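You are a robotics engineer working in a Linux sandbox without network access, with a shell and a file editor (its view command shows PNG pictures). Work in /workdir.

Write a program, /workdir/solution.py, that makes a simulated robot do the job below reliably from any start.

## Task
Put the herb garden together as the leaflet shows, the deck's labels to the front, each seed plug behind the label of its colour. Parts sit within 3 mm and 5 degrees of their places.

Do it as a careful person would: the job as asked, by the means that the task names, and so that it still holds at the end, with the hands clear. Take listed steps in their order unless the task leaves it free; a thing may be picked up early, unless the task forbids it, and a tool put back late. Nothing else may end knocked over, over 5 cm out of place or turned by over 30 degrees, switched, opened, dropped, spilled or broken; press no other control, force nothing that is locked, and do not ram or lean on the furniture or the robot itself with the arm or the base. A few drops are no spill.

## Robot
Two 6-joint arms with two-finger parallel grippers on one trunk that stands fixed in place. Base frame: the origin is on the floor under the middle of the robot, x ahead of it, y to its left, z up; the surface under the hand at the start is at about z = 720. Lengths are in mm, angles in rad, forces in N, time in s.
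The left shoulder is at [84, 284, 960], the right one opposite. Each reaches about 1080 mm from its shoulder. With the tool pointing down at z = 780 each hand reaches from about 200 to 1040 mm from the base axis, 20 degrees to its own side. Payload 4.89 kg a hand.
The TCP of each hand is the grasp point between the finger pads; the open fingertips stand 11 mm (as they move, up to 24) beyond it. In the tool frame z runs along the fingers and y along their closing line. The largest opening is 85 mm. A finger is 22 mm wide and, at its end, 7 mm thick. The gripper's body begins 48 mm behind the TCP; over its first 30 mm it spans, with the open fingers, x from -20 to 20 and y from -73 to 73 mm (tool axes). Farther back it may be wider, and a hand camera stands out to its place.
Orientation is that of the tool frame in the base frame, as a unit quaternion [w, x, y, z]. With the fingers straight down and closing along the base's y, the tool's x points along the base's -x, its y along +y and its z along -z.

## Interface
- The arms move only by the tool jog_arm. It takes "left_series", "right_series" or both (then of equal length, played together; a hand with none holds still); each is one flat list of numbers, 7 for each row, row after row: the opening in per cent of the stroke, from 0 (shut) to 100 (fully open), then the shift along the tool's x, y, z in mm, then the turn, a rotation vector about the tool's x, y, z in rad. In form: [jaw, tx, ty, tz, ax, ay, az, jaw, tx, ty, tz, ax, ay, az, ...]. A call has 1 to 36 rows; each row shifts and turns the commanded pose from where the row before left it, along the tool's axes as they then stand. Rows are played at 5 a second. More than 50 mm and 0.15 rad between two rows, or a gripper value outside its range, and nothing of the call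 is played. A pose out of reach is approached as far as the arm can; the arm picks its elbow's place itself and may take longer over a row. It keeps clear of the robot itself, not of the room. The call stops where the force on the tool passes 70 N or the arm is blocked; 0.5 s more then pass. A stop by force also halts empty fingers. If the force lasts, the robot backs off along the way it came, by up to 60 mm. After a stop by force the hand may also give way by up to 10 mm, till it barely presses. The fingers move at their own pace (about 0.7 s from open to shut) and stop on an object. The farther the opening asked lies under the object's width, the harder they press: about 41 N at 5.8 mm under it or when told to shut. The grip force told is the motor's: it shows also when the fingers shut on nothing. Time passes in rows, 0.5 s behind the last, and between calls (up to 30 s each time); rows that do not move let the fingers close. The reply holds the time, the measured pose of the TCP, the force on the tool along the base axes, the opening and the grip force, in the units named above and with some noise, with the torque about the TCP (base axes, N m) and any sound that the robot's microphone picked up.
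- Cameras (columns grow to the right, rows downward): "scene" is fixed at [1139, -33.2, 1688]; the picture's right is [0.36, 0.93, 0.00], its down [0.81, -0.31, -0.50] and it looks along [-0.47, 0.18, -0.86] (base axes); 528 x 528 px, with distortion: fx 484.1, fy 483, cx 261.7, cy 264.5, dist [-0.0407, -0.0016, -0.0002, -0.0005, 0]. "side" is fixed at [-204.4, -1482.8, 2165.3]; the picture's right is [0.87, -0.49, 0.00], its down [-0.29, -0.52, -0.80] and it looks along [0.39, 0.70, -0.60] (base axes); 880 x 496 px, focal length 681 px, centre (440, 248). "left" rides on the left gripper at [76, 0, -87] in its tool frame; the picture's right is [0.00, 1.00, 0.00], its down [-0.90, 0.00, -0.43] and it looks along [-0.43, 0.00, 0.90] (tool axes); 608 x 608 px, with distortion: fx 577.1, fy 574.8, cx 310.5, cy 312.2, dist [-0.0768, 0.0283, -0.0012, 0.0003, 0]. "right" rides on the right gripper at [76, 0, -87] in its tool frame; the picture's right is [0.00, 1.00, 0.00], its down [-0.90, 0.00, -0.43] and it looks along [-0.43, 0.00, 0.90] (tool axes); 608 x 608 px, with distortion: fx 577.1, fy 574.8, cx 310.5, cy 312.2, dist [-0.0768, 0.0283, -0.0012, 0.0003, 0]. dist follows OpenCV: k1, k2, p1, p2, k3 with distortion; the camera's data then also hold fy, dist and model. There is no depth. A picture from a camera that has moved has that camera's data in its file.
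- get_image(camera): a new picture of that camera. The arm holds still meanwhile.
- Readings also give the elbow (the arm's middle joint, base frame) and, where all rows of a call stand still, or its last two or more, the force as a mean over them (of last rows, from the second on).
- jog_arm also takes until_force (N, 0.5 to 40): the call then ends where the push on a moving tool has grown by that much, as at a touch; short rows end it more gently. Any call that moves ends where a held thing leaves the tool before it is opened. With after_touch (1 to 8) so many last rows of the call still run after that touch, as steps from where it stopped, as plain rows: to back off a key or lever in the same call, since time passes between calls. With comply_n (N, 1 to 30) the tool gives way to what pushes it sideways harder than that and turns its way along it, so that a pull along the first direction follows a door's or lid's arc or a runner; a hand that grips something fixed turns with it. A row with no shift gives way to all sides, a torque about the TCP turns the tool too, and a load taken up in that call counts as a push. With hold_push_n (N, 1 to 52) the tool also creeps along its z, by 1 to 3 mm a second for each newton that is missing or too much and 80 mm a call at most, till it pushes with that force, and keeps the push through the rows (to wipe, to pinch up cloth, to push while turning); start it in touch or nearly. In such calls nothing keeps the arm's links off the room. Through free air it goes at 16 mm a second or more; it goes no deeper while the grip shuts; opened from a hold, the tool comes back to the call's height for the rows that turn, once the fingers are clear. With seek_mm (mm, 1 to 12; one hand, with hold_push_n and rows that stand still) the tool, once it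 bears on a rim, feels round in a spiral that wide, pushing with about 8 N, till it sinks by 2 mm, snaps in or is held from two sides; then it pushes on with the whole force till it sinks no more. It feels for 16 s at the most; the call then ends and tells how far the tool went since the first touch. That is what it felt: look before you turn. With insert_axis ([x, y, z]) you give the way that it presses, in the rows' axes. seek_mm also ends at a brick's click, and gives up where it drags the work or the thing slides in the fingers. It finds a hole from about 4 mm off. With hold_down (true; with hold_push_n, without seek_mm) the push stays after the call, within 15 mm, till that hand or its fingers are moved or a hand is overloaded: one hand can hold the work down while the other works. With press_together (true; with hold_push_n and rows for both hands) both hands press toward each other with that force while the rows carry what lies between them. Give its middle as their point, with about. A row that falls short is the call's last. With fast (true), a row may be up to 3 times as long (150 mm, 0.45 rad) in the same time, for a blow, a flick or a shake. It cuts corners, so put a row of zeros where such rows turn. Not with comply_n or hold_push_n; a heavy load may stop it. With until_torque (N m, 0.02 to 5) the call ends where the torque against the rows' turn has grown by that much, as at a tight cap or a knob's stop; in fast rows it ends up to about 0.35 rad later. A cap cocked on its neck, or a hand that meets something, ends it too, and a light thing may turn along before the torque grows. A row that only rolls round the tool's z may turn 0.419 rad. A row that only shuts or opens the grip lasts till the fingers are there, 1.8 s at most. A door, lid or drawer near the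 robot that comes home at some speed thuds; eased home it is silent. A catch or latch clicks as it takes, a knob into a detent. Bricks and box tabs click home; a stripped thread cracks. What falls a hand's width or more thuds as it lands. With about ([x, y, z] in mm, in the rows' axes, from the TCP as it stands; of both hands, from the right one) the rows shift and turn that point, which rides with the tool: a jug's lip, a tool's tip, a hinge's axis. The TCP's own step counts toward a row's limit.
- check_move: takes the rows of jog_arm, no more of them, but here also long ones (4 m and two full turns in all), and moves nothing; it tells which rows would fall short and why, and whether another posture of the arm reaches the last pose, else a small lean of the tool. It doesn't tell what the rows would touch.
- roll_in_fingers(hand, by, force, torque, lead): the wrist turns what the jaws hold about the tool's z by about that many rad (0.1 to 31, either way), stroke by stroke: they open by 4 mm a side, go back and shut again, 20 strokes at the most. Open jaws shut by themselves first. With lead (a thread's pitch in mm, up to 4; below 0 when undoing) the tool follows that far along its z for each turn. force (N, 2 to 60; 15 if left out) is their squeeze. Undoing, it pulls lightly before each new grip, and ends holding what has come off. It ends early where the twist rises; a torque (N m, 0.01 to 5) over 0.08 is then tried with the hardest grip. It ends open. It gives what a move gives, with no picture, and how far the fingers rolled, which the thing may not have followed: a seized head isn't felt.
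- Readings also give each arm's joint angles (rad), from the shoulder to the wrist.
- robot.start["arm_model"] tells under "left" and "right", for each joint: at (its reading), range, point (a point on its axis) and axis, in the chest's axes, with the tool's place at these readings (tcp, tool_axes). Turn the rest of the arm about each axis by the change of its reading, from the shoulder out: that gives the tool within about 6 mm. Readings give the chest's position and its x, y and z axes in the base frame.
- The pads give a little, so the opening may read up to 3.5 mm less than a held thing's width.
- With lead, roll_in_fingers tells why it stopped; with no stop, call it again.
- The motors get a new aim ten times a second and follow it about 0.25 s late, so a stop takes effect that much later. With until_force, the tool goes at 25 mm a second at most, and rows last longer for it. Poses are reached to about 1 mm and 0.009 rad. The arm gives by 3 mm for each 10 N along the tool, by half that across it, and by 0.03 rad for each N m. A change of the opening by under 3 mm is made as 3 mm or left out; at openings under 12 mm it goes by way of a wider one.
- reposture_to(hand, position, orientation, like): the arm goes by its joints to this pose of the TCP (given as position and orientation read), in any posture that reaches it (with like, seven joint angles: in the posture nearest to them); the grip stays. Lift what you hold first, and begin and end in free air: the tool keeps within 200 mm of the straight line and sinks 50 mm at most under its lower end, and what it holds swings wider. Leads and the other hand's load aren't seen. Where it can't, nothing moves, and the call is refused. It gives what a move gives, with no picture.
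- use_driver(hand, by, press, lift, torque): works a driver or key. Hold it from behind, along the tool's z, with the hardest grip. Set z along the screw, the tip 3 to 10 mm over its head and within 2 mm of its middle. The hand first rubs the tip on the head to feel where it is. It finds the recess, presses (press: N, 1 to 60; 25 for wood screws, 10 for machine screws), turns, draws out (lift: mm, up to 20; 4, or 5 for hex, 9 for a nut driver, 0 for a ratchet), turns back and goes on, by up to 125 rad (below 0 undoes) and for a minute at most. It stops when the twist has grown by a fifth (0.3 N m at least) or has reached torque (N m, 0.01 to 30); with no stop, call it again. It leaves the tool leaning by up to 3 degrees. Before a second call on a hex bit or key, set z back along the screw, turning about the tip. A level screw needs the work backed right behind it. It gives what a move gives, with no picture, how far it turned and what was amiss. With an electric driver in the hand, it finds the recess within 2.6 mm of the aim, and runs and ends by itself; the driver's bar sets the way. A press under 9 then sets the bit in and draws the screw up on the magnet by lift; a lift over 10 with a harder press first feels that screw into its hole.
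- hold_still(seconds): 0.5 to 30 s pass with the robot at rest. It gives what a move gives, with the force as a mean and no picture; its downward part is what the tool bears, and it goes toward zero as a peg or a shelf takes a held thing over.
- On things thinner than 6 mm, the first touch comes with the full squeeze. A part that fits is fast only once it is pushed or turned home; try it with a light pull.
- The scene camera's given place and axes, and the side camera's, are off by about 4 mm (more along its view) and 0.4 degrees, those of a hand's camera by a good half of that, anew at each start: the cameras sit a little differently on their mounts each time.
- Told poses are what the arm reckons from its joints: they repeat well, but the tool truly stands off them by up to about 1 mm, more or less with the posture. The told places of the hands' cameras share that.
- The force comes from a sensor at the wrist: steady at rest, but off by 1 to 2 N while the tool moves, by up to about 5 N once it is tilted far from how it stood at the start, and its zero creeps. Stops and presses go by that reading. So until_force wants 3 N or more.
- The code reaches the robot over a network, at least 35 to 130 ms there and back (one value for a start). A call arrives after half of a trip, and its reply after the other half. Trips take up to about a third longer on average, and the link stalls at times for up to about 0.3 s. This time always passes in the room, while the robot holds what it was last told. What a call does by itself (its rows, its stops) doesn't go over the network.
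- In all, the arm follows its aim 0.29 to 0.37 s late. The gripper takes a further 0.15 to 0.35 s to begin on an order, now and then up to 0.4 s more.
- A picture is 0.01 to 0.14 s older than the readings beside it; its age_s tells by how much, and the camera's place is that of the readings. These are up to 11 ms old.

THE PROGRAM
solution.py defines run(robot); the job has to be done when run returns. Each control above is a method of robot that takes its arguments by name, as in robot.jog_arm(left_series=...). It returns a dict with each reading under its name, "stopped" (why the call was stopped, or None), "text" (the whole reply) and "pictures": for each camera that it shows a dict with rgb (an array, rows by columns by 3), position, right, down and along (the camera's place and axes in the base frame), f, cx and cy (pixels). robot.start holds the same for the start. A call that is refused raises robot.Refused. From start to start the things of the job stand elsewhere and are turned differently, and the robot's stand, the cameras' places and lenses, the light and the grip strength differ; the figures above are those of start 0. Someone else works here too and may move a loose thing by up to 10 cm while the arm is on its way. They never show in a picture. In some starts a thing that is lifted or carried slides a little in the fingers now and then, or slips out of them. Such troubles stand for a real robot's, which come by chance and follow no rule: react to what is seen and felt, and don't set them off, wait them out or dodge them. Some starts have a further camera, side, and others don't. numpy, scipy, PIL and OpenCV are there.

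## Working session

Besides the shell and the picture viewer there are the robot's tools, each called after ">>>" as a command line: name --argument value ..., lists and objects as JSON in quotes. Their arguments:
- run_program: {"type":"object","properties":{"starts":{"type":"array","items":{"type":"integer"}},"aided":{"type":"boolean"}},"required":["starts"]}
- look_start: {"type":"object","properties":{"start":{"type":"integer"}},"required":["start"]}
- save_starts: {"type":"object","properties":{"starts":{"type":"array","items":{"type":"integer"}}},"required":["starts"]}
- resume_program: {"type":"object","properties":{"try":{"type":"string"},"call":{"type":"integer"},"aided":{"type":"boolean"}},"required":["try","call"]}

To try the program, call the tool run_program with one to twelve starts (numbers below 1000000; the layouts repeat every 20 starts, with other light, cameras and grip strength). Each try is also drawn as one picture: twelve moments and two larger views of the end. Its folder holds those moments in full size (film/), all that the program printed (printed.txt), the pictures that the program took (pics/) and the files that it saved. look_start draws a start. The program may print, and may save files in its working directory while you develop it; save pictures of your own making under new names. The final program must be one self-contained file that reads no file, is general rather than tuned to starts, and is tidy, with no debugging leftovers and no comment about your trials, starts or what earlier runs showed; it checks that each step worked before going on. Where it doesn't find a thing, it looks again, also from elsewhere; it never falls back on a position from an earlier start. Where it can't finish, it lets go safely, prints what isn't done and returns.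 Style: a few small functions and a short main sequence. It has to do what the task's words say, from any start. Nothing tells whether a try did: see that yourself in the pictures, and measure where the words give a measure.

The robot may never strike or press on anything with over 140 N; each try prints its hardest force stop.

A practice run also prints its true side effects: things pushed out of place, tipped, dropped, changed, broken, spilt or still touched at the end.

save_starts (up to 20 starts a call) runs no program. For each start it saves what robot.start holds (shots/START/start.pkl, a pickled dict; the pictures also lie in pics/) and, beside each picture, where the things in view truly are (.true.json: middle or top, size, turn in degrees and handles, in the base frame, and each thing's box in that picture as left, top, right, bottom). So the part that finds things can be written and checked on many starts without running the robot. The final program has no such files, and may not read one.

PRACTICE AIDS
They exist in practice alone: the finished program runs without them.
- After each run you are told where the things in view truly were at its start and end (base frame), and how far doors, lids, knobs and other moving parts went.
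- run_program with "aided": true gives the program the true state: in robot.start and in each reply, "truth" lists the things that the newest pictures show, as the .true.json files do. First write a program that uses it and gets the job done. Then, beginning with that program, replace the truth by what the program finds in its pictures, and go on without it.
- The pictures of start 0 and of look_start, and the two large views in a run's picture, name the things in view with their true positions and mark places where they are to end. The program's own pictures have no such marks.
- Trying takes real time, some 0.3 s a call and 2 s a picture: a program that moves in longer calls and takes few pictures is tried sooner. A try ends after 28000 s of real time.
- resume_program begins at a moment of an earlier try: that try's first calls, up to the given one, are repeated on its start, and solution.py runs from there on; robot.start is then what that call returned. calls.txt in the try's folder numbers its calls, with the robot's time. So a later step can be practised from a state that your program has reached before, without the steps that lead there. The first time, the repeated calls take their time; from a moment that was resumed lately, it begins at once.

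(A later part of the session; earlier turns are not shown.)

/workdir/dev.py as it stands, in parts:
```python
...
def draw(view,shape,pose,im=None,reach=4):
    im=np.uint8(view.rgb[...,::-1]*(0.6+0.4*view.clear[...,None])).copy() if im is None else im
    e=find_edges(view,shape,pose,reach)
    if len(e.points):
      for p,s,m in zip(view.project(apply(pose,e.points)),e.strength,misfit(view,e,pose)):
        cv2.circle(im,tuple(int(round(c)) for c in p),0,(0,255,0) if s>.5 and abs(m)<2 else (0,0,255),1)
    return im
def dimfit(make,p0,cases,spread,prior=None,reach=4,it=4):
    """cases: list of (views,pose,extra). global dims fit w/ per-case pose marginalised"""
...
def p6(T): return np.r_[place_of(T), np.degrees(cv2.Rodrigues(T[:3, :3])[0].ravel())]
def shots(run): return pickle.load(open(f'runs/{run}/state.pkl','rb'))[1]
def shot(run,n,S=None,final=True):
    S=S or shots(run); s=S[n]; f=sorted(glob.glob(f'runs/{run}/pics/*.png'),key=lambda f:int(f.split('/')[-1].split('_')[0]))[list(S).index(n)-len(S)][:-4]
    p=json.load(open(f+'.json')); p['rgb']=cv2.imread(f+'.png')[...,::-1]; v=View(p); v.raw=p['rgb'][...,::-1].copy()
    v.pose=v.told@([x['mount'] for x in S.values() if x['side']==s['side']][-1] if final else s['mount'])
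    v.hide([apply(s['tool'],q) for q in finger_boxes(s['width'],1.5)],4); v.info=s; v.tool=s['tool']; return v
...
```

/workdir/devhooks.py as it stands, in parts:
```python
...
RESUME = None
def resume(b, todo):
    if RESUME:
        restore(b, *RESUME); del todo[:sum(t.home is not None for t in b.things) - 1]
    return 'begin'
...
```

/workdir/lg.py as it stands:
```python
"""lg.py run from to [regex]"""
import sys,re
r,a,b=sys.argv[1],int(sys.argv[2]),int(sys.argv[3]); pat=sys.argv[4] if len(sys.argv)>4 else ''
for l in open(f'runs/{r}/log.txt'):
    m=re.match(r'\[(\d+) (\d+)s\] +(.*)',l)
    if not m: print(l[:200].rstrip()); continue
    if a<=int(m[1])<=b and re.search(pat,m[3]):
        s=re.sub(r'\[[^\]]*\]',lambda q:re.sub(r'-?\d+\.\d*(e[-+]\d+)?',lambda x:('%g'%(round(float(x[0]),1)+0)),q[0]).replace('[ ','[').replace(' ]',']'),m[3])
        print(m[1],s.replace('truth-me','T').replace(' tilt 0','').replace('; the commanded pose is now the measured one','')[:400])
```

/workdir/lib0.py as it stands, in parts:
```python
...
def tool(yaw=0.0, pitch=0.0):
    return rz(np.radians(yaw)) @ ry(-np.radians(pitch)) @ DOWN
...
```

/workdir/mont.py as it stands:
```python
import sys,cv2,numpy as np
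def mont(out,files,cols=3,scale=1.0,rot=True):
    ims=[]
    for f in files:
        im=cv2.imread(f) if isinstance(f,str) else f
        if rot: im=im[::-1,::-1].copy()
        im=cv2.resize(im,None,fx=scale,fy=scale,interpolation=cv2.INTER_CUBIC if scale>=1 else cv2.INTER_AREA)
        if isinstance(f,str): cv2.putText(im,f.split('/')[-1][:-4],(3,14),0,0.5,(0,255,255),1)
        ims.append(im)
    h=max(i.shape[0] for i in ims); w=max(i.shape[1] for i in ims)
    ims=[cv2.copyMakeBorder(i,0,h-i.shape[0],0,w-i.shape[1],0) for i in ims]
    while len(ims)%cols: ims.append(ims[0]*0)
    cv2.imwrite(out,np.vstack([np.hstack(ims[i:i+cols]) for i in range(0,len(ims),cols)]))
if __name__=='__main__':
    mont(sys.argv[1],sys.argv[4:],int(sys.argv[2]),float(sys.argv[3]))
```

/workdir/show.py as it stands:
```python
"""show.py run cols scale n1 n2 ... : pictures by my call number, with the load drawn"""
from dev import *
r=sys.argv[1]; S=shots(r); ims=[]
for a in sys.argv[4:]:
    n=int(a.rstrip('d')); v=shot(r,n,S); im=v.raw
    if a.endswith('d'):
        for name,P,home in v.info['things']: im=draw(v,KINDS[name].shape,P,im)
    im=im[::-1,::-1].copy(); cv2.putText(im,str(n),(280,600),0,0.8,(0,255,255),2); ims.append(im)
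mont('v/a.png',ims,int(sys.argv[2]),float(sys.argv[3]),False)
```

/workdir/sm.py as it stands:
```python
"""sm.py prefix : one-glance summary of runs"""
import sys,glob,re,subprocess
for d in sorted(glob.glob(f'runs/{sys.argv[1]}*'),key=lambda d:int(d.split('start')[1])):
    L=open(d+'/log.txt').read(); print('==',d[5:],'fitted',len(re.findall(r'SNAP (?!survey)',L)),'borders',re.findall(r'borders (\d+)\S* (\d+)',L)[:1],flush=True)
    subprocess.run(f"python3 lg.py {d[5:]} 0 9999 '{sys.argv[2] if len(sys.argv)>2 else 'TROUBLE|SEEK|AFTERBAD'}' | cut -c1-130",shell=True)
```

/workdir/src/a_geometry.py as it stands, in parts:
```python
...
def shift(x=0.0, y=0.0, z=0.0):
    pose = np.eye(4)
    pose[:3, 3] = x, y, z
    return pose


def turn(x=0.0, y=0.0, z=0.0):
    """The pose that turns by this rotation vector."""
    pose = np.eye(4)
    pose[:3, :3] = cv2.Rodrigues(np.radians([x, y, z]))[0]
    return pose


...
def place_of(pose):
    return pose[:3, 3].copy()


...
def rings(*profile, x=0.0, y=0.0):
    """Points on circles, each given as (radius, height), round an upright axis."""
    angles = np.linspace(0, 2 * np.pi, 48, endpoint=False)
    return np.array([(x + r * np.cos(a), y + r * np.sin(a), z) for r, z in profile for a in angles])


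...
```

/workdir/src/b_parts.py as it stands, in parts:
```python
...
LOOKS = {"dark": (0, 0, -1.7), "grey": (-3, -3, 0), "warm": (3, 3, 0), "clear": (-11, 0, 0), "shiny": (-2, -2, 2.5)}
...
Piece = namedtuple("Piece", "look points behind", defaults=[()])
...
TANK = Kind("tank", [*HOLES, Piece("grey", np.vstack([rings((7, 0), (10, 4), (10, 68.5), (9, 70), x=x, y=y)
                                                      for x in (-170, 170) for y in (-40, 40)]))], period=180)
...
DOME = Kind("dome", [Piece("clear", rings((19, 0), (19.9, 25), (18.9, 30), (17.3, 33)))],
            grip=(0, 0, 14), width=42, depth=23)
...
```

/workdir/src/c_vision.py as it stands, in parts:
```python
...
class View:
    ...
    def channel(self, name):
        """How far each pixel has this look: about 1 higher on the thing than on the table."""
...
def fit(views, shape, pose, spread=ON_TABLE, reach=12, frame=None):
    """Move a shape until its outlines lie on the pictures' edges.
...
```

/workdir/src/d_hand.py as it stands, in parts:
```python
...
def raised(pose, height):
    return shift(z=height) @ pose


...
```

>>> run_program --starts '[1,2,4,5,7,8,9,12]' --aided true

```text
start 1: the program ran to its end; ended at 671 s after 409 calls; force stops 0; side effects: none; picture: runs/017_start1/film.png
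truly, at the start (base frame, mm): herb garden tank middle [648.0, 156.0, 755.0], turned -92.0 degrees; planting deck middle [649.0, 549.0, 733.0], turned -3.0 degrees; net pot middle [403.0, 336.0, 745.0], turned -108.0 degrees; green seed plug middle [766.0, -22.0, 742.0], turned -43.0 degrees; grow dome middle [395.0, -344.0, 736.0], turned -74.0 degrees; net pot middle [554.0, 443.0, 745.0], turned -32.0 degrees; purple seed plug middle [637.0, -102.0, 742.0], turned -114.0 degrees; grow dome middle [699.0, -182.0, 736.0], turned -117.0 degrees; net pot middle [640.0, 432.0, 745.0], turned 41.0 degrees; yellow seed plug middle [412.0, -110.0, 742.0], turned -114.0 degrees; grow dome middle [370.0, -21.0, 736.0], turned -90.0 degrees; net pot middle [451.0, 111.0, 745.0], turned 72.0 degrees; orange seed plug middle [473.0, -42.0, 742.0], turned -84.0 degrees; grow dome middle [517.0, -219.0, 736.0], turned -80.0 degrees; net pot middle [751.0, 159.0, 745.0], turned 39.0 degrees; blue seed plug middle [576.0, -196.0, 742.0], turned -119.0 degrees
truly, at the end (base frame, mm): herb garden tank middle [649.0, 156.0, 755.0], turned -92.0 degrees; planting deck middle [649.0, 157.0, 796.0], turned -92.0 degrees; net pot middle [644.0, 44.0, 778.0], turned -150.0 degrees; green seed plug middle [652.0, 269.0, 793.0], turned -46.0 degrees; grow dome middle [648.0, 156.0, 808.0], turned -116.0 degrees; net pot middle [645.0, 101.0, 778.0], turned -75.0 degrees; purple seed plug middle [649.0, 213.0, 793.0], turned -116.0 degrees; grow dome middle [646.0, 102.0, 808.0], turned -159.0 degrees; net pot middle [648.0, 157.0, 778.0], turned 0.0 degrees; yellow seed plug middle [647.0, 157.0, 793.0], turned -117.0 degrees; grow dome middle [650.0, 212.0, 808.0], turned -132.0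 degrees; net pot middle [652.0, 269.0, 778.0], turned 71.0 degrees; orange seed plug middle [645.0, 101.0, 793.0], turned -85.0 degrees; grow dome middle [645.0, 44.0, 808.0], turned -121.0 degrees; net pot middle [650.0, 212.0, 778.0], turned -2.0 degrees; blue seed plug middle [643.0, 44.0, 793.0], turned -121.0 degrees
The herb garden is put together.

start 2: the program ran to its end; ended at 706 s after 427 calls; force stops 0; side effects: none; picture: runs/017_start2/film.png
truly, at the start (base frame, mm): herb garden tank middle [491.0, -29.0, 755.0], turned -92.0 degrees; planting deck middle [519.0, 434.0, 733.0], turned 171.0 degrees; net pot middle [402.0, 201.0, 745.0], turned -126.0 degrees; green seed plug middle [398.0, -118.0, 742.0], turned -99.0 degrees; grow dome middle [326.0, -318.0, 736.0], turned -119.0 degrees; net pot middle [613.0, -44.0, 745.0], turned -58.0 degrees; purple seed plug middle [542.0, -282.0, 742.0], turned -6.0 degrees; grow dome middle [618.0, -446.0, 736.0], turned 109.0 degrees; net pot middle [385.0, 283.0, 745.0], turned 103.0 degrees; yellow seed plug middle [484.0, -343.0, 742.0], turned -93.0 degrees; grow dome middle [426.0, -381.0, 736.0], turned 48.0 degrees; net pot middle [475.0, 213.0, 745.0], turned 31.0 degrees; orange seed plug middle [429.0, -246.0, 742.0], turned -9.0 degrees; grow dome middle [460.0, -561.0, 736.0], turned -5.0 degrees; net pot middle [560.0, 248.0, 745.0], turned 58.0 degrees; blue seed plug middle [455.0, -294.0, 742.0], turned 106.0 degrees
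truly, at the end (base frame, mm): herb garden tank middle [492.0, -31.0, 755.0], turned -92.0 degrees; planting deck middle [492.0, -31.0, 796.0], turned -92.0 degrees; net pot middle [495.0, 82.0, 778.0], turned -129.0 degrees; green seed plug middle [495.0, 82.0, 793.0], turned -92.0 degrees; grow dome middle [484.0, -142.0, 808.0], turned 9.0 degrees; net pot middle [485.0, -143.0, 778.0], turned -21.0 degrees; purple seed plug middle [494.0, 25.0, 793.0], turned -1.0 degrees; grow dome middle [491.0, -32.0, 808.0], turned 66.0 degrees; net pot middle [489.0, -88.0, 778.0], turned 144.0 degrees; yellow seed plug middle [491.0, -31.0, 793.0], turned -86.0 degrees; grow dome middle [494.0, 24.0, 808.0], turned 6.0 degrees; net pot middle [493.0, 25.0, 778.0], turned 66.0 degrees; orange seed plug middle [489.0, -87.0, 793.0], turned -85.0 degrees; grow dome middle [488.0, -88.0, 808.0], turned -49.0 degrees; net pot middle [491.0, -31.0, 778.0], turned 18.0 degrees; blue seed plug middle [485.0, -143.0, 793.0], turned 113.0 degrees
Trouble: the pot is no longer where it was
The herb garden is put together.

start 4: the program ran to its end; ended at 758 s after 418 calls; force stops 0; side effects: none; picture: runs/017_start4/film.png
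truly, at the start (base frame, mm): herb garden tank middle [704.0, 31.0, 755.0], turned -91.0 degrees; planting deck middle [620.0, 450.0, 733.0], turned 25.0 degrees; net pot middle [653.0, 287.0, 745.0], turned 52.0 degrees; green seed plug middle [641.0, -204.0, 742.0], turned 42.0 degrees; grow dome middle [812.0, -155.0, 736.0], turned 129.0 degrees; net pot middle [524.0, -46.0, 745.0], turned 80.0 degrees; purple seed plug middle [721.0, -230.0, 742.0], turned -67.0 degrees; grow dome middle [685.0, -377.0, 736.0], turned -36.0 degrees; net pot middle [478.0, 183.0, 745.0], turned -46.0 degrees; yellow seed plug middle [494.0, -172.0, 742.0], turned -87.0 degrees; grow dome middle [594.0, -394.0, 736.0], turned 54.0 degrees; net pot middle [394.0, 203.0, 745.0], turned 177.0 degrees; orange seed plug middle [570.0, -197.0, 742.0], turned -102.0 degrees; grow dome middle [784.0, -259.0, 736.0], turned -147.0 degrees; net pot middle [836.0, 115.0, 745.0], turned 20.0 degrees; blue seed plug middle [635.0, -281.0, 742.0], turned -124.0 degrees
truly, at the end (base frame, mm): 
Trouble: the right hand did not get to its goal (stopped in row 13 (right hand): the held thing left the tool; the commanded pose is now the measured one)
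Trouble: the dome is no longer where it was
Trouble: the dome has not found its seat
Trouble: the dome has not found its seat
Not fitted: dome, dome, post, post, lamp

start 5: the program ran to its end; ended at 716 s after 430 calls; force stops 0; side effects: none; picture: runs/017_start5/film.png
truly, at the start (base frame, mm): herb garden tank middle [574.0, 89.0, 755.0], turned -88.0 degrees; planting deck middle [577.0, 480.0, 733.0], turned 5.0 degrees; net pot middle [346.0, 115.0, 745.0], turned -28.0 degrees; green seed plug middle [596.0, -156.0, 742.0], turned -69.0 degrees; grow dome middle [315.0, -302.0, 736.0], turned -95.0 degrees; net pot middle [362.0, 192.0, 745.0], turned 74.0 degrees; purple seed plug middle [679.0, -188.0, 742.0], turned 0.0 degrees; grow dome middle [399.0, -127.0, 736.0], turned -149.0 degrees; net pot middle [692.0, 616.0, 745.0], turned 130.0 degrees; yellow seed plug middle [463.0, -209.0, 742.0], turned -120.0 degrees; grow dome middle [708.0, 14.0, 736.0], turned 103.0 degrees; net pot middle [718.0, 233.0, 745.0], turned -174.0 degrees; orange seed plug middle [494.0, -132.0, 742.0], turned -108.0 degrees; grow dome middle [393.0, -358.0, 736.0], turned 129.0 degrees; net pot middle [284.0, 258.0, 745.0], turned -71.0 degrees; blue seed plug middle [634.0, -234.0, 742.0], turned -85.0 degrees
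truly, at the end (base frame, mm): herb garden tank middle [574.0, 89.0, 755.0], turned -88.0 degrees; planting deck middle [574.0, 88.0, 796.0], turned -88.0 degrees; net pot middle [567.0, 201.0, 778.0], turned -26.0 degrees; green seed plug middle [567.0, 200.0, 793.0], turned -77.0 degrees; grow dome middle [576.0, -24.0, 808.0], turned -133.0 degrees; net pot middle [573.0, 88.0, 778.0], turned 37.0 degrees; purple seed plug middle [571.0, 144.0, 793.0], turned 1.0 degrees; grow dome middle [567.0, 202.0, 808.0], turned -117.0 degrees; net pot middle [577.0, -24.0, 778.0], turned 43.0 degrees; yellow seed plug middle [573.0, 88.0, 793.0], turned -119.0 degrees; grow dome middle [574.0, 87.0, 808.0], turned 67.0 degrees; net pot middle [570.0, 144.0, 778.0], turned 148.0 degrees; orange seed plug middle [574.0, 31.0, 793.0], turned -106.0 degrees; grow dome middle [574.0, 31.0, 808.0], turned 92.0 degrees; net pot middle [574.0, 32.0, 778.0], turned -108.0 degrees; blue seed plug middle [576.0, -23.0, 793.0], turned -82.0 degrees
Trouble: the post is no longer where it was
The herb garden is put together.

start 7: the program ran to its end; ended at 660 s after 400 calls; force stops 0; side effects: none; picture: runs/017_start7/film.png
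truly, at the start (base frame, mm): herb garden tank middle [544.0, 64.0, 755.0], turned -95.0 degrees; planting deck middle [601.0, 505.0, 733.0], turned 85.0 degrees; net pot middle [685.0, 228.0, 745.0], turned 120.0 degrees; green seed plug middle [551.0, -166.0, 742.0], turned -81.0 degrees; grow dome middle [386.0, -240.0, 736.0], turned -157.0 degrees; net pot middle [437.0, 265.0, 745.0], turned 165.0 degrees; purple seed plug middle [664.0, -129.0, 742.0], turned -98.0 degrees; grow dome middle [438.0, -444.0, 736.0], turned 95.0 degrees; net pot middle [589.0, 305.0, 745.0], turned 33.0 degrees; yellow seed plug middle [524.0, -265.0, 742.0], turned -103.0 degrees; grow dome middle [402.0, -356.0, 736.0], turned -64.0 degrees; net pot middle [436.0, 370.0, 745.0], turned 107.0 degrees; orange seed plug middle [489.0, -207.0, 742.0], turned -66.0 degrees; grow dome middle [621.0, -274.0, 736.0], turned 137.0 degrees; net pot middle [692.0, -29.0, 745.0], turned -41.0 degrees; blue seed plug middle [608.0, -175.0, 742.0], turned -99.0 degrees
truly, at the end (base frame, mm): herb garden tank middle [544.0, 64.0, 755.0], turned -95.0 degrees; planting deck middle [545.0, 64.0, 796.0], turned -95.0 degrees; net pot middle [543.0, 63.0, 778.0], turned 76.0 degrees; green seed plug middle [551.0, 175.0, 793.0], turned -25.0 degrees; grow dome middle [551.0, 175.0, 808.0], turned -132.0 degrees; net pot middle [552.0, 175.0, 778.0], turned 161.0 degrees; purple seed plug middle [548.0, 119.0, 793.0], turned -103.0 degrees; grow dome middle [535.0, -49.0, 808.0], turned 53.0 degrees; net pot middle [548.0, 119.0, 778.0], turned -11.0 degrees; yellow seed plug middle [542.0, 63.0, 793.0], turned -107.0 degrees; grow dome middle [540.0, 7.0, 808.0], turned -109.0 degrees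; net pot middle [534.0, -48.0, 778.0], turned 63.0 degrees; orange seed plug middle [539.0, 8.0, 793.0], turned -72.0 degrees; grow dome middle [542.0, 62.0, 808.0], turned 171.0 degrees; net pot middle [539.0, 8.0, 778.0], turned -86.0 degrees; blue seed plug middle [535.0, -48.0, 793.0], turned -103.0 degrees
The herb garden is put together.

start 8: the program ran to its end; ended at 94 s after 56 calls; force stops 0; side effects: none; picture: runs/017_start8/film.png
truly, at the start (base frame, mm): herb garden tank middle [673.0, -37.0, 755.0], turned -91.0 degrees; planting deck middle [592.0, 422.0, 733.0], turned -1.0 degrees; net pot middle [631.0, 224.0, 745.0], turned 128.0 degrees; green seed plug middle [588.0, -265.0, 742.0], turned -110.0 degrees; grow dome middle [346.0, -258.0, 736.0], turned -35.0 degrees; net pot middle [438.0, 259.0, 745.0], turned 78.0 degrees; purple seed plug middle [797.0, -196.0, 742.0], turned 75.0 degrees; grow dome middle [634.0, -396.0, 736.0], turned -28.0 degrees; net pot middle [553.0, 187.0, 745.0], turned -178.0 degrees; yellow seed plug middle [464.0, -265.0, 742.0], turned -68.0 degrees; grow dome middle [391.0, -405.0, 736.0], turned -66.0 degrees; net pot middle [652.0, 300.0, 745.0], turned 13.0 degrees; orange seed plug middle [540.0, -298.0, 742.0], turned 67.0 degrees; grow dome middle [754.0, -375.0, 736.0], turned -147.0 degrees; net pot middle [789.0, -12.0, 745.0], turned -80.0 degrees; blue seed plug middle [739.0, -295.0, 742.0], turned -117.0 degrees
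truly, at the end (base frame, mm): herb garden tank middle [673.0, -37.0, 755.0], turned -91.0 degrees; planting deck middle [592.0, 422.0, 733.0], turned -1.0 degrees; net pot middle [631.0, 224.0, 745.0], turned 128.0 degrees; green seed plug middle [588.0, -265.0, 742.0], turned -110.0 degrees; grow dome middle [346.0, -258.0, 736.0], turned -35.0 degrees; net pot middle [438.0, 259.0, 745.0], turned 78.0 degrees; purple seed plug middle [797.0, -196.0, 742.0], turned 75.0 degrees; grow dome middle [634.0, -396.0, 736.0], turned -28.0 degrees; net pot middle [553.0, 187.0, 745.0], turned -178.0 degrees; yellow seed plug middle [464.0, -265.0, 742.0], turned -68.0 degrees; grow dome middle [391.0, -405.0, 736.0], turned -66.0 degrees; net pot middle [652.0, 300.0, 745.0], turned 13.0 degrees; orange seed plug middle [540.0, -298.0, 742.0], turned 67.0 degrees; grow dome middle [754.0, -375.0, 736.0], turned -147.0 degrees; net pot middle [789.0, -12.0, 745.0], turned -80.0 degrees; blue seed plug middle [739.0, -295.0, 742.0], turned -117.0 degrees
Trouble: the tank is not to be seen
Trouble: the tank is not to be seen
Trouble: the tank is not to be seen
Not fitted: deck, pot, pot, pot, pot, pot, green plug, purple plug, yellow plug, orange plug, blue plug, dome, dome, dome, dome, dome, post, post, lamp

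start 9: the program ran to its end; ended at 145 s after 89 calls; force stops 0; side effects: none; picture: runs/017_start9/film.png
truly, at the start (base frame, mm): herb garden tank middle [748.0, 15.0, 755.0], turned -88.0 degrees; planting deck middle [748.0, 432.0, 733.0], turned 173.0 degrees; net pot middle [628.0, 247.0, 745.0], turned -13.0 degrees; green seed plug middle [710.0, -241.0, 742.0], turned -39.0 degrees; grow dome middle [833.0, -332.0, 736.0], turned 80.0 degrees; net pot middle [505.0, 85.0, 745.0], turned 11.0 degrees; purple seed plug middle [885.0, -200.0, 742.0], turned 43.0 degrees; grow dome middle [863.0, -417.0, 736.0], turned 57.0 degrees; net pot middle [865.0, 34.0, 745.0], turned -121.0 degrees; yellow seed plug middle [525.0, -233.0, 742.0], turned -109.0 degrees; grow dome middle [720.0, -407.0, 736.0], turned 36.0 degrees; net pot middle [775.0, 308.0, 745.0], turned -138.0 degrees; orange seed plug middle [639.0, -301.0, 742.0], turned -106.0 degrees; grow dome middle [871.0, -122.0, 736.0], turned -179.0 degrees; net pot middle [470.0, 160.0, 745.0], turned -111.0 degrees; blue seed plug middle [708.0, -326.0, 742.0], turned -99.0 degrees
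truly, at the end (base frame, mm): herb garden tank middle [748.0, 15.0, 755.0], turned -88.0 degrees; planting deck middle [748.0, 432.0, 733.0], turned 173.0 degrees; net pot middle [628.0, 247.0, 745.0], turned -13.0 degrees; green seed plug middle [710.0, -241.0, 742.0], turned -39.0 degrees; grow dome middle [833.0, -332.0, 736.0], turned 80.0 degrees; net pot middle [505.0, 85.0, 745.0], turned 11.0 degrees; purple seed plug middle [885.0, -200.0, 742.0], turned 43.0 degrees; grow dome middle [863.0, -417.0, 736.0], turned 57.0 degrees; net pot middle [865.0, 34.0, 745.0], turned -121.0 degrees; yellow seed plug middle [525.0, -233.0, 742.0], turned -109.0 degrees; grow dome middle [720.0, -407.0, 736.0], turned 36.0 degrees; net pot middle [775.0, 308.0, 745.0], turned -138.0 degrees; orange seed plug middle [639.0, -301.0, 742.0], turned -106.0 degrees; grow dome middle [871.0, -122.0, 736.0], turned -179.0 degrees; net pot middle [470.0, 160.0, 745.0], turned -111.0 degrees; blue seed plug middle [708.0, -326.0, 742.0], turned -99.0 degrees
Trouble: the left hand did not get to its goal (out of reach)
Trouble: the left hand did not get to its goal (out of reach)
Trouble: the left hand did not get to its goal (out of reach)
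Not fitted: deck, pot, pot, pot, pot, pot, green plug, purple plug, yellow plug, orange plug, blue plug, dome, dome, dome, dome, dome, post, post, lamp

start 12: the program ran to its end; ended at 753 s after 428 calls; force stops 0; side effects: none; picture: runs/017_start12/film.png
truly, at the start (base frame, mm): herb garden tank middle [634.0, 130.0, 755.0], turned 107.0 degrees; planting deck middle [460.0, 597.0, 733.0], turned -174.0 degrees; net pot middle [346.0, 121.0, 745.0], turned 57.0 degrees; green seed plug middle [551.0, -103.0, 742.0], turned -103.0 degrees; grow dome middle [516.0, -221.0, 736.0], turned -97.0 degrees; net pot middle [318.0, 379.0, 745.0], turned 170.0 degrees; purple seed plug middle [622.0, -94.0, 742.0], turned 134.0 degrees; grow dome middle [674.0, -289.0, 736.0], turned -179.0 degrees; net pot middle [531.0, 366.0, 745.0], turned -13.0 degrees; yellow seed plug middle [376.0, -41.0, 742.0], turned -91.0 degrees; grow dome middle [628.0, -159.0, 736.0], turned -133.0 degrees; net pot middle [560.0, 437.0, 745.0], turned -14.0 degrees; orange seed plug middle [440.0, -97.0, 742.0], turned 40.0 degrees; grow dome middle [298.0, -155.0, 736.0], turned 19.0 degrees; net pot middle [431.0, 362.0, 745.0], turned -145.0 degrees; blue seed plug middle [553.0, -150.0, 742.0], turned -88.0 degrees
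truly, at the end (base frame, mm): herb garden tank middle [633.0, 130.0, 755.0], turned 107.0 degrees; planting deck middle [633.0, 130.0, 796.0], turned 107.0 degrees; net pot middle [668.0, 23.0, 778.0], turned 72.0 degrees; green seed plug middle [667.0, 23.0, 793.0], turned -67.0 degrees; grow dome middle [652.0, 78.0, 808.0], turned -41.0 degrees; net pot middle [603.0, 239.0, 778.0], turned 146.0 degrees; purple seed plug middle [652.0, 78.0, 793.0], turned 110.0 degrees; grow dome middle [634.0, 130.0, 808.0], turned -108.0 degrees; net pot middle [652.0, 78.0, 778.0], turned -38.0 degrees; yellow seed plug middle [635.0, 130.0, 793.0], turned -100.0 degrees; grow dome middle [669.0, 23.0, 808.0], turned -147.0 degrees; net pot middle [619.0, 185.0, 778.0], turned -38.0 degrees; orange seed plug middle [619.0, 185.0, 793.0], turned 34.0 degrees; grow dome middle [619.0, 185.0, 808.0], turned 70.0 degrees; net pot middle [634.0, 130.0, 778.0], turned -163.0 degrees; blue seed plug middle [602.0, 239.0, 793.0], turned -81.0 degrees
Trouble: the orange plug is no longer where it was
The herb garden is put together.
```

```bash
cd /workdir; python3 sm.py 017
```

```text
== 017_start1 fitted 19 borders [('835', '699')]
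== 017_start2 fitted 19 borders [('711', '561')]
111 TROUBLE the pot is no longer where it was
346 SEEK [0.3 -1.4 0.2] True
== 017_start4 fitted 14 borders [('883', '606')]
296 TROUBLE the right hand did not get to its goal (stopped in row 13 (right hand): the held thing left the tool)
336 TROUBLE the dome is no longer where it was
372 SEEK [1.6 -2.3 22.7] False
372 TROUBLE the dome has not found its seat
411 SEEK [1.4 -2.8 22.8] False
411 TROUBLE the dome has not found its seat
== 017_start5 fitted 19 borders [('763', '654')]
284 SEEK [-0.5 0.1 1.1] True
343 TROUBLE the post is no longer where it was
== 017_start7 fitted 19 borders [('785', '654')]
304 AFTERBAD
== 017_start8 fitted 0 borders []
18 TROUBLE the tank is not to be seen
36 TROUBLE the tank is not to be seen
54 TROUBLE the tank is not to be seen
== 017_start9 fitted 0 borders []
27 TROUBLE the left hand did not get to its goal (out of reach)
56 TROUBLE the left hand did not get to its goal (out of reach)
85 TROUBLE the left hand did not get to its goal (out of reach)
== 017_start12 fitted 19 borders [('786', '699')]
219 TROUBLE the orange plug is no longer where it was
328 SEEK [-3.7 -2 0] False
365 SEEK [-0.7 -1.2 -4.9] True
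```

```bash
cd /workdir
python3 lg.py 017_start4 285 420 'PICK|hold|insert|see|TROU|detect dome|detect tank' | cut -c1-130; python3 lg.py 017_start8 0 60 detect; sed -n '296,297p' runs/017_start4/calls_full.txt | cut -c1-500; python3 lg.py 017_start12 318 368 'PICK|hold|insert|SEEK|aim|after'; python3 lg.py 017_start7 304 304; python3 show.py 017_start4 4 0.5 295 $(python3 -c "
from dev import *
print(*[n for n in shots('017_start4') if 318<n<340 or 355<n<372][:7])")
```

```text
286 PICK dome right [682.4 -376.8 720] -0.08 [0 0 0]
288 see dome [1.2 0.1 0] 0.92 T [1.4 -0.2 -0.5]
292 see dome [0 -0.5 0] 0.53 T [1.4 0.3 -0.5]
295 hold [1.5 -0.1 -1.1 0 0 0] 0.73 42.1 T [2.2 -0.1 -0.6]
296 TROUBLE the right hand did not get to its goal (stopped in row 13 (right hand): the held thing left the tool)
315 detect tank [1 0.4 0.3]
315 detect dome [1 1 0.8 0.4 0.4]
315 PICK dome right [592.4 -393.4 720] -0.17 [15 0 0]
318 see dome [0.8 0 0] 0.9 T [0.8 -0.6 -0.5]
322 see dome [0.3 -0.1 0] 0.54 T [0.5 -0.5 -0.5]
325 hold [1.3 0.2 -0.8 0 0 0] 0.79 42.1 T [2.8 0.3 -1]
327 hold [0.6 -0.8 -0.5 0 0 0] 0.77 40.7 T [2.3 -1 -1.6]
331 insert True [-0.3 0.1 0.7] 40.7
334 PICK dome right [626.7 -333.1 720] -0.08 [0 0 0]
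336 see dome [2.4 -1.2 0] 0.44 T [-1.1 1.3 -0.5] tilt 180
336 TROUBLE the dome is no longer where it was
355 detect tank [0.9 0.3 0.2]
355 detect dome [1 0.8 0.5 0.4]
355 PICK dome right [628.2 -332.9 720] -0.08 [0 0 0]
358 see dome [0.6 -1.3 0] 0.46 T [-0.8 1.2 -0.5] tilt 180
362 see dome [0.9 -0.9 0] 0.53 T [-1.7 2.1 -0.5] tilt 180
365 hold [1.2 0.5 -1.7 0 0 0] 0.48 41.0 T [0.1 -0.1 -2.2] tilt 180
367 hold [-0.3 1.1 -1.2 0 0 0] 0.36 41.0 T [-0.6 -1.8 -1.5] tilt 180
371 insert True [0.7 0.3 23.3] 41.0
372 TROUBLE the dome has not found its seat
394 detect tank [1 0.3 0.3]
394 detect dome [1 0.9 0.4 0.4]
394 PICK dome right [626 -333.8 720] -0.08 [0 0 0]
397 see dome [2.7 -1.1 0] 0.48 
401 see dome [0.2 -1 0] 0.53 
404 hold [1.2 0.4 -1.9 0 0 0] 0.49 40.7 T [-0.6 -0.4 -2.2] tilt 180
406 hold [0.4 -1.7 -1.1 0 0 0] 0.48 40.7 T [0.4 2.4 -1.7] tilt 180
410 insert True [0.1 0.1 23.3] 40.7
411 TROUBLE the dome has not found its seat
18 detect tank [0.4 0.2 0.2]
36 detect tank [0.5 0.2 0.2]
54 detect tank [0.4 0.2 0.1]
296 jog_arm {'right_series': 22} stopped in row 13 (right hand): the held thing left the tool; the commanded pose is now the measured one | clock: 499.6 ; position: [694.2, -117.1, 874.4] ; wrist_force: [-0.2, -1.5, -0.4] ; torque: [0.22, -0.04, -0.01] ; width: 32.4 ; grasp_force: 0.0 ; stopped in row 13 (right hand): the held thing left the tool; the commanded pose is now the measured one
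297 jog_arm {'right_series': 3} None | clock: 501.4 ; position: [694.5, -116.9, 874.7] ; wrist_force: [-0.1, -1.8, -0.3] ; mean force: [-0.04, -1.77, -0.53] ; torque: [0.26, -0.02, 0.0] ; width: 41.8 ; grasp_force: 0.1
321 hold [1.6 -0.3 0 0 0 0] 0.79 42.5 T [2.4 -1.2 0]
323 hold [-0.2 1 -1.8 0 0 0] 0.78 41.5 T [3 0.4 -1.3] tilt 1
323 aim [0.1 -0.2 0 0 0 0.1] 0.88 198 T [0.5 -0.7 0] yaw -0.1
327 insert True [-0.2 0.7 11.9] 41.5
328 SEEK [-3.7 -2 0] False
331 aim [0.6 0.5 0 0 0 0] 0.76 365 T [2.2 -2.2 0] yaw -0.1
331 after [-2 -2.8 0] 0.36 T [0.2 -1.8 0]
331 PICK dome right [297.4 -154.5 720] -0.08 [0 0 0]
340 hold [1.4 0 -0.3 0 0 0] 0.76 41.5 T [2.7 -0.8 -0.5]
342 hold [0.1 0.9 -0.5 0 0 0] 0.7 41.5 T [2.6 1.1 -0.5]
342 aim [0 0.1 0 0 0 -0.1] 0.88 198 T [2.3 -2.2 0] yaw 0.0
346 insert True [0.5 -0.2 1.2] 41.2
349 aim [0 -1.1 0 0 0 0.1] 0.81 355 T [1.2 -1.5 0] yaw -0.0
349 after [-0.1 -1.3 0] 0.41 T [1.7 -0.6 0]
349 PICK dome right [565.6 -324.8 720] -0.08 [0 0 0]
358 hold [1.5 0.2 -0.1 0 0 0] 0.73 41.2 T [104.5 347.8 11.2]
360 hold [-0.2 1.1 -0.5 0 0 0] 0.47 40.8 T [18.7 -55 -58.5]
360 aim [-0.1 0.2 0 0 0 0] 0.87 195 T [1.4 -1.4 0] yaw -0.0
364 insert True [-0.3 -0.5 5.1] 40.8
365 SEEK [-0.7 -1.2 -4.9] True
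368 aim [0.4 -0.2 0 0 0 -0.1] 0.76 265 T [1.3 -1.8 0] yaw 0.1
368 after [-0.2 -0.8 0] 0.36 T [18 -54.6 0]
368 PICK post left [656.9 389.6 724.5] -0.08 [0 0 0]
304 aim [-0.1 0.1 0 0 0 0] 0.96 443 T [-1.1 2.2 0] yaw -0.2
304 after [-0.3 -3.6 0] 0.4 T [-1.1 0 0]
304 AFTERBAD
304 SNAP dome
304 PICK dome right [402.5 -358 720] -0.08 [0 0 0]
```

View /workdir/v/a.png

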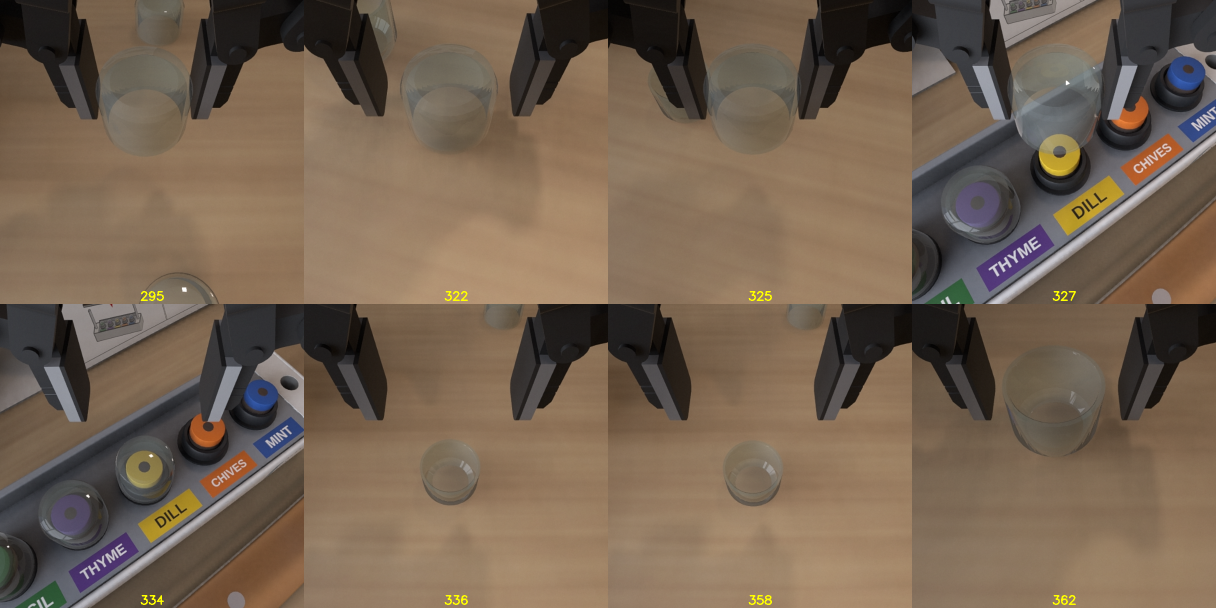

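```bash
cd /workdir && python3 - <<'E'
from dev import *
ims=[]
for run,n in (('017_start4',295),('017_start12',321),('016_start0',288),('017_start4',362)):
    S=shots(run); v=shot(run,n,S); P=v.tool@v.info['hold'] if v.info['load'] else S[365]['tool']@S[365]['hold']@shift(z=-60)
    c=cv2.GaussianBlur(v.channel('clear'),(0,0),1); im=cv2.cvtColor(np.uint8(np.clip((c-np.median(c))*130+60,0,255)),cv2.COLOR_GRAY2BGR)
    ims.append(draw(v,DOME.shape,P,im)[::-1,::-1][50:350,154:454])
S=shots('017_start8'); vs=[shot('017_start8',n,S) for n in list(S)[:8]]; P=shift(673,-37,720)@turn(z=-91)
f=fit(vs,TANK.shape,P); print(p6(f.pose),f.score,[round(fit([v],TANK.shape,P).score,2) for v in vs],fit(vs[:4],TANK.shape,P).score,fit(vs[4:],TANK.shape,P).score)
for i in (1,2,3,6): ims.append(cv2.resize(draw(vs[i],TANK.shape,f.pose)[::-1,::-1],(300,300),interpolation=cv2.INTER_AREA))
mont('v/a.png',ims,4,1,False)
E
grep -h -m1 "detect tank" runs/01[67]*/log.txt; sed -n '27p' runs/017_start9/calls_full.txt | cut -c1-400
```

```text
[672.9  -36.42 720.     0.     0.   -91.36] 0.3384946183868059 [np.float64(0.89), np.float64(0.99), np.float64(0.67), np.float64(0.74), 0.0, 0.0, np.float64(0.96), np.float64(0.94)] 0.49939117610384887 0.9219175749318801
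[18 28s] detect tank [0.75 0.25 0.21]
[18 28s] detect tank [0.72 0.17 0.17]
[18 28s] detect tank [0.79 0.29 0.25]
[18 27s] detect tank [0.84 0.25 0.2 ]
[18 28s] detect tank [0.76 0.23 0.21]
[18 28s] detect tank [0.72 0.18 0.17]
[18 27s] detect tank [0.65 0.23 0.21]
[18 29s] detect tank [0.7 0.25 0.22]
[18 28s] detect tank [0.76 0.22 0.15]
[18 27s] detect tank [0.58 0.2 0.16]
[18 29s] detect tank [0.37 0.21 0.21]
[18 27s] detect tank [0.73 0.33 0.22]
27 jog_arm {'left_series': 7} None | clock: 42.1 ; position: [730.9, -177.4, 938.6] ; wrist_force: [-0.6, -0.2, 0.3] ; torque: [0.04, -0.08, 0.0] ; width: 85.1 ; grasp_force: 0.1
```

View /workdir/v/a.png

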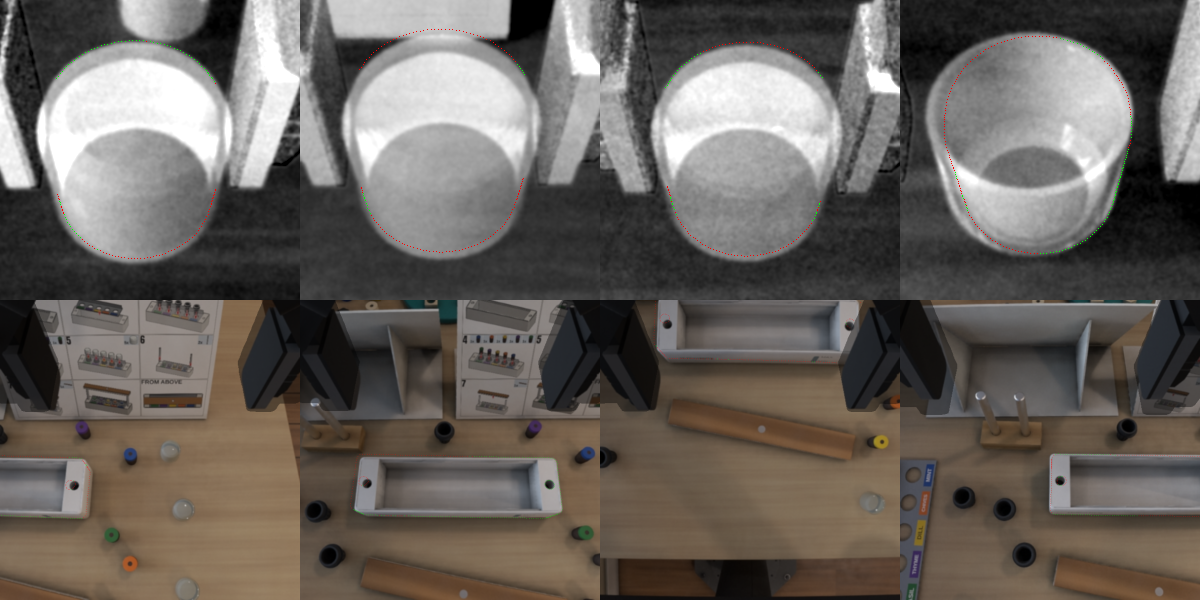

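```bash
cd /workdir && cat > t13.py <<'E'
from dev import *
import dev
cases=[];hov=[];pre=[];inv=[]
for run in ['016_start0','016_start3','016_start6','017_start1','017_start2','017_start5','017_start7','017_start12']:
    S=shots(run); ns=list(S); c=0
    for i,(n,s) in enumerate(S.items()):
        if s['load']=='dome' and not S[ns[i-1]]['load'] and c<2:
            c+=1; old='016' in run; m=ns[i+old]; v=shot(run,m,S); cases.append((v,v.tool@S[m]['hold']))
            src=raised(v.tool@S[m]['hold'],-60); src=shift(*src[:2,3],720); hov.append((shot(run,ns[i-2+old],S),src)); pre.append((shot(run,ns[i-1+old],S),src))
mk=lambda p,e:[Piece("clear", rings((p[0], 0), (p[1], 27), (p[2], 31), (p[3], 33)))]
S=shots('017_start4'); inv=[(shot('017_start4',n,S),shift(628,-333,720)) for n in (336,358,397)]
for g in (11,16):
    LOOKS['clear']=(-g,0,0)
    for v,_ in cases+hov+pre+inv: v.channels={}
    p,_=dimfit(mk,[20.7,20.7,19.3,17],[([v],P,0) for v,P in cases+hov],(.3,1,0,0,0,0),it=2,reach=4)
    for nm,L,sp in (('hand',cases,(0.3,1,5,0,0,0)),('hover',hov,(30,30,0,0,0,0)),('pre',pre,(30,30,0,0,0,0)),('inv',inv,(30,30,0,0,0,0))):
        a=np.array([np.r_[place_of(f.pose-P),f.score] for v,P in L for f in [fit([v],mk(p,0),P,sp,16)]]); print(g,nm,a.mean(0),a.std(0),a[:,3].min().round(2))
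    print('inv model',[round(fit([v],mk(p,0),P@shift(z=33)@turn(y=180),(30,30,0,0,0,0),16).score,2).item() for v,P in inv+hov[::2]])
E
python3 t13.py; cat t6.py
```

```text
[20.35 20.36 18.84 16.89] score 0.46
[20.24 20.21 18.61 16.81] score 0.73
11 hand [ 0.    0.07 -0.39  0.95] [0.2  1.3  0.2  0.03] 0.88
11 hover [ 0.27 -0.07  0.    0.57] [0.54 0.41 0.   0.09] 0.38
11 pre [-0.07  0.23  0.    0.75] [0.46 0.97 0.   0.15] 0.48
11 inv [0.84 0.18 0.   0.64] [0.25 0.63 0.   0.03] 0.6
inv model [0.98, 0.99, 0.99, 0.39, 0.52, 0.45, 0.46, 0.47, 0.46, 0.39, 0.21]
[20.43 20.38 18.89 16.56] score 0.48
[20.29 20.23 18.62 16.37] score 0.71
16 hand [ 0.04  0.07 -0.37  0.96] [0.2  1.31 0.2  0.04] 0.86
16 hover [0.11 0.05 0.   0.6 ] [0.59 0.37 0.   0.09] 0.39
16 pre [-0.03  0.23  0.    0.84] [0.46 0.97 0.   0.13] 0.55
16 inv [0.88 0.49 0.   0.65] [0.32 0.27 0.   0.02] 0.63
inv model [0.98, 0.99, 0.99, 0.45, 0.54, 0.42, 0.51, 0.47, 0.49, 0.43, 0.4]
from dev import *
B=[(884,750),(835,711),(706,567),(891,570),(883,615),(781,669),(815,615),(785,666),(832,567),(931,567)]
import dev
def lg(_,n,s): print(n[:3],','.join('%d'%(100*x) for x in (s[4:6] if len(s)>4 else s[:2])),end=' ')
dev.log=lg
for i in range(10):
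    d=loadcal(i); vs=[l['view'] for l in d['log'] if l['tag']=='survey']; t=time.time()
    for k,m in ((TANK,1),(DECK,1),(LAMP,1),(STAND,1),(POT,5),*((p,1) for p in PLUGS.values()),(DOME,5)):
        for P in detect(vs,k,((200,B[i][0]+20),(-700,B[i][1] if k.size<100 else 900)),m):
            for v in vs: v.hide(Thing(k,P).pieces(),3)
    print('%.0fs'%(time.time()-t))
```

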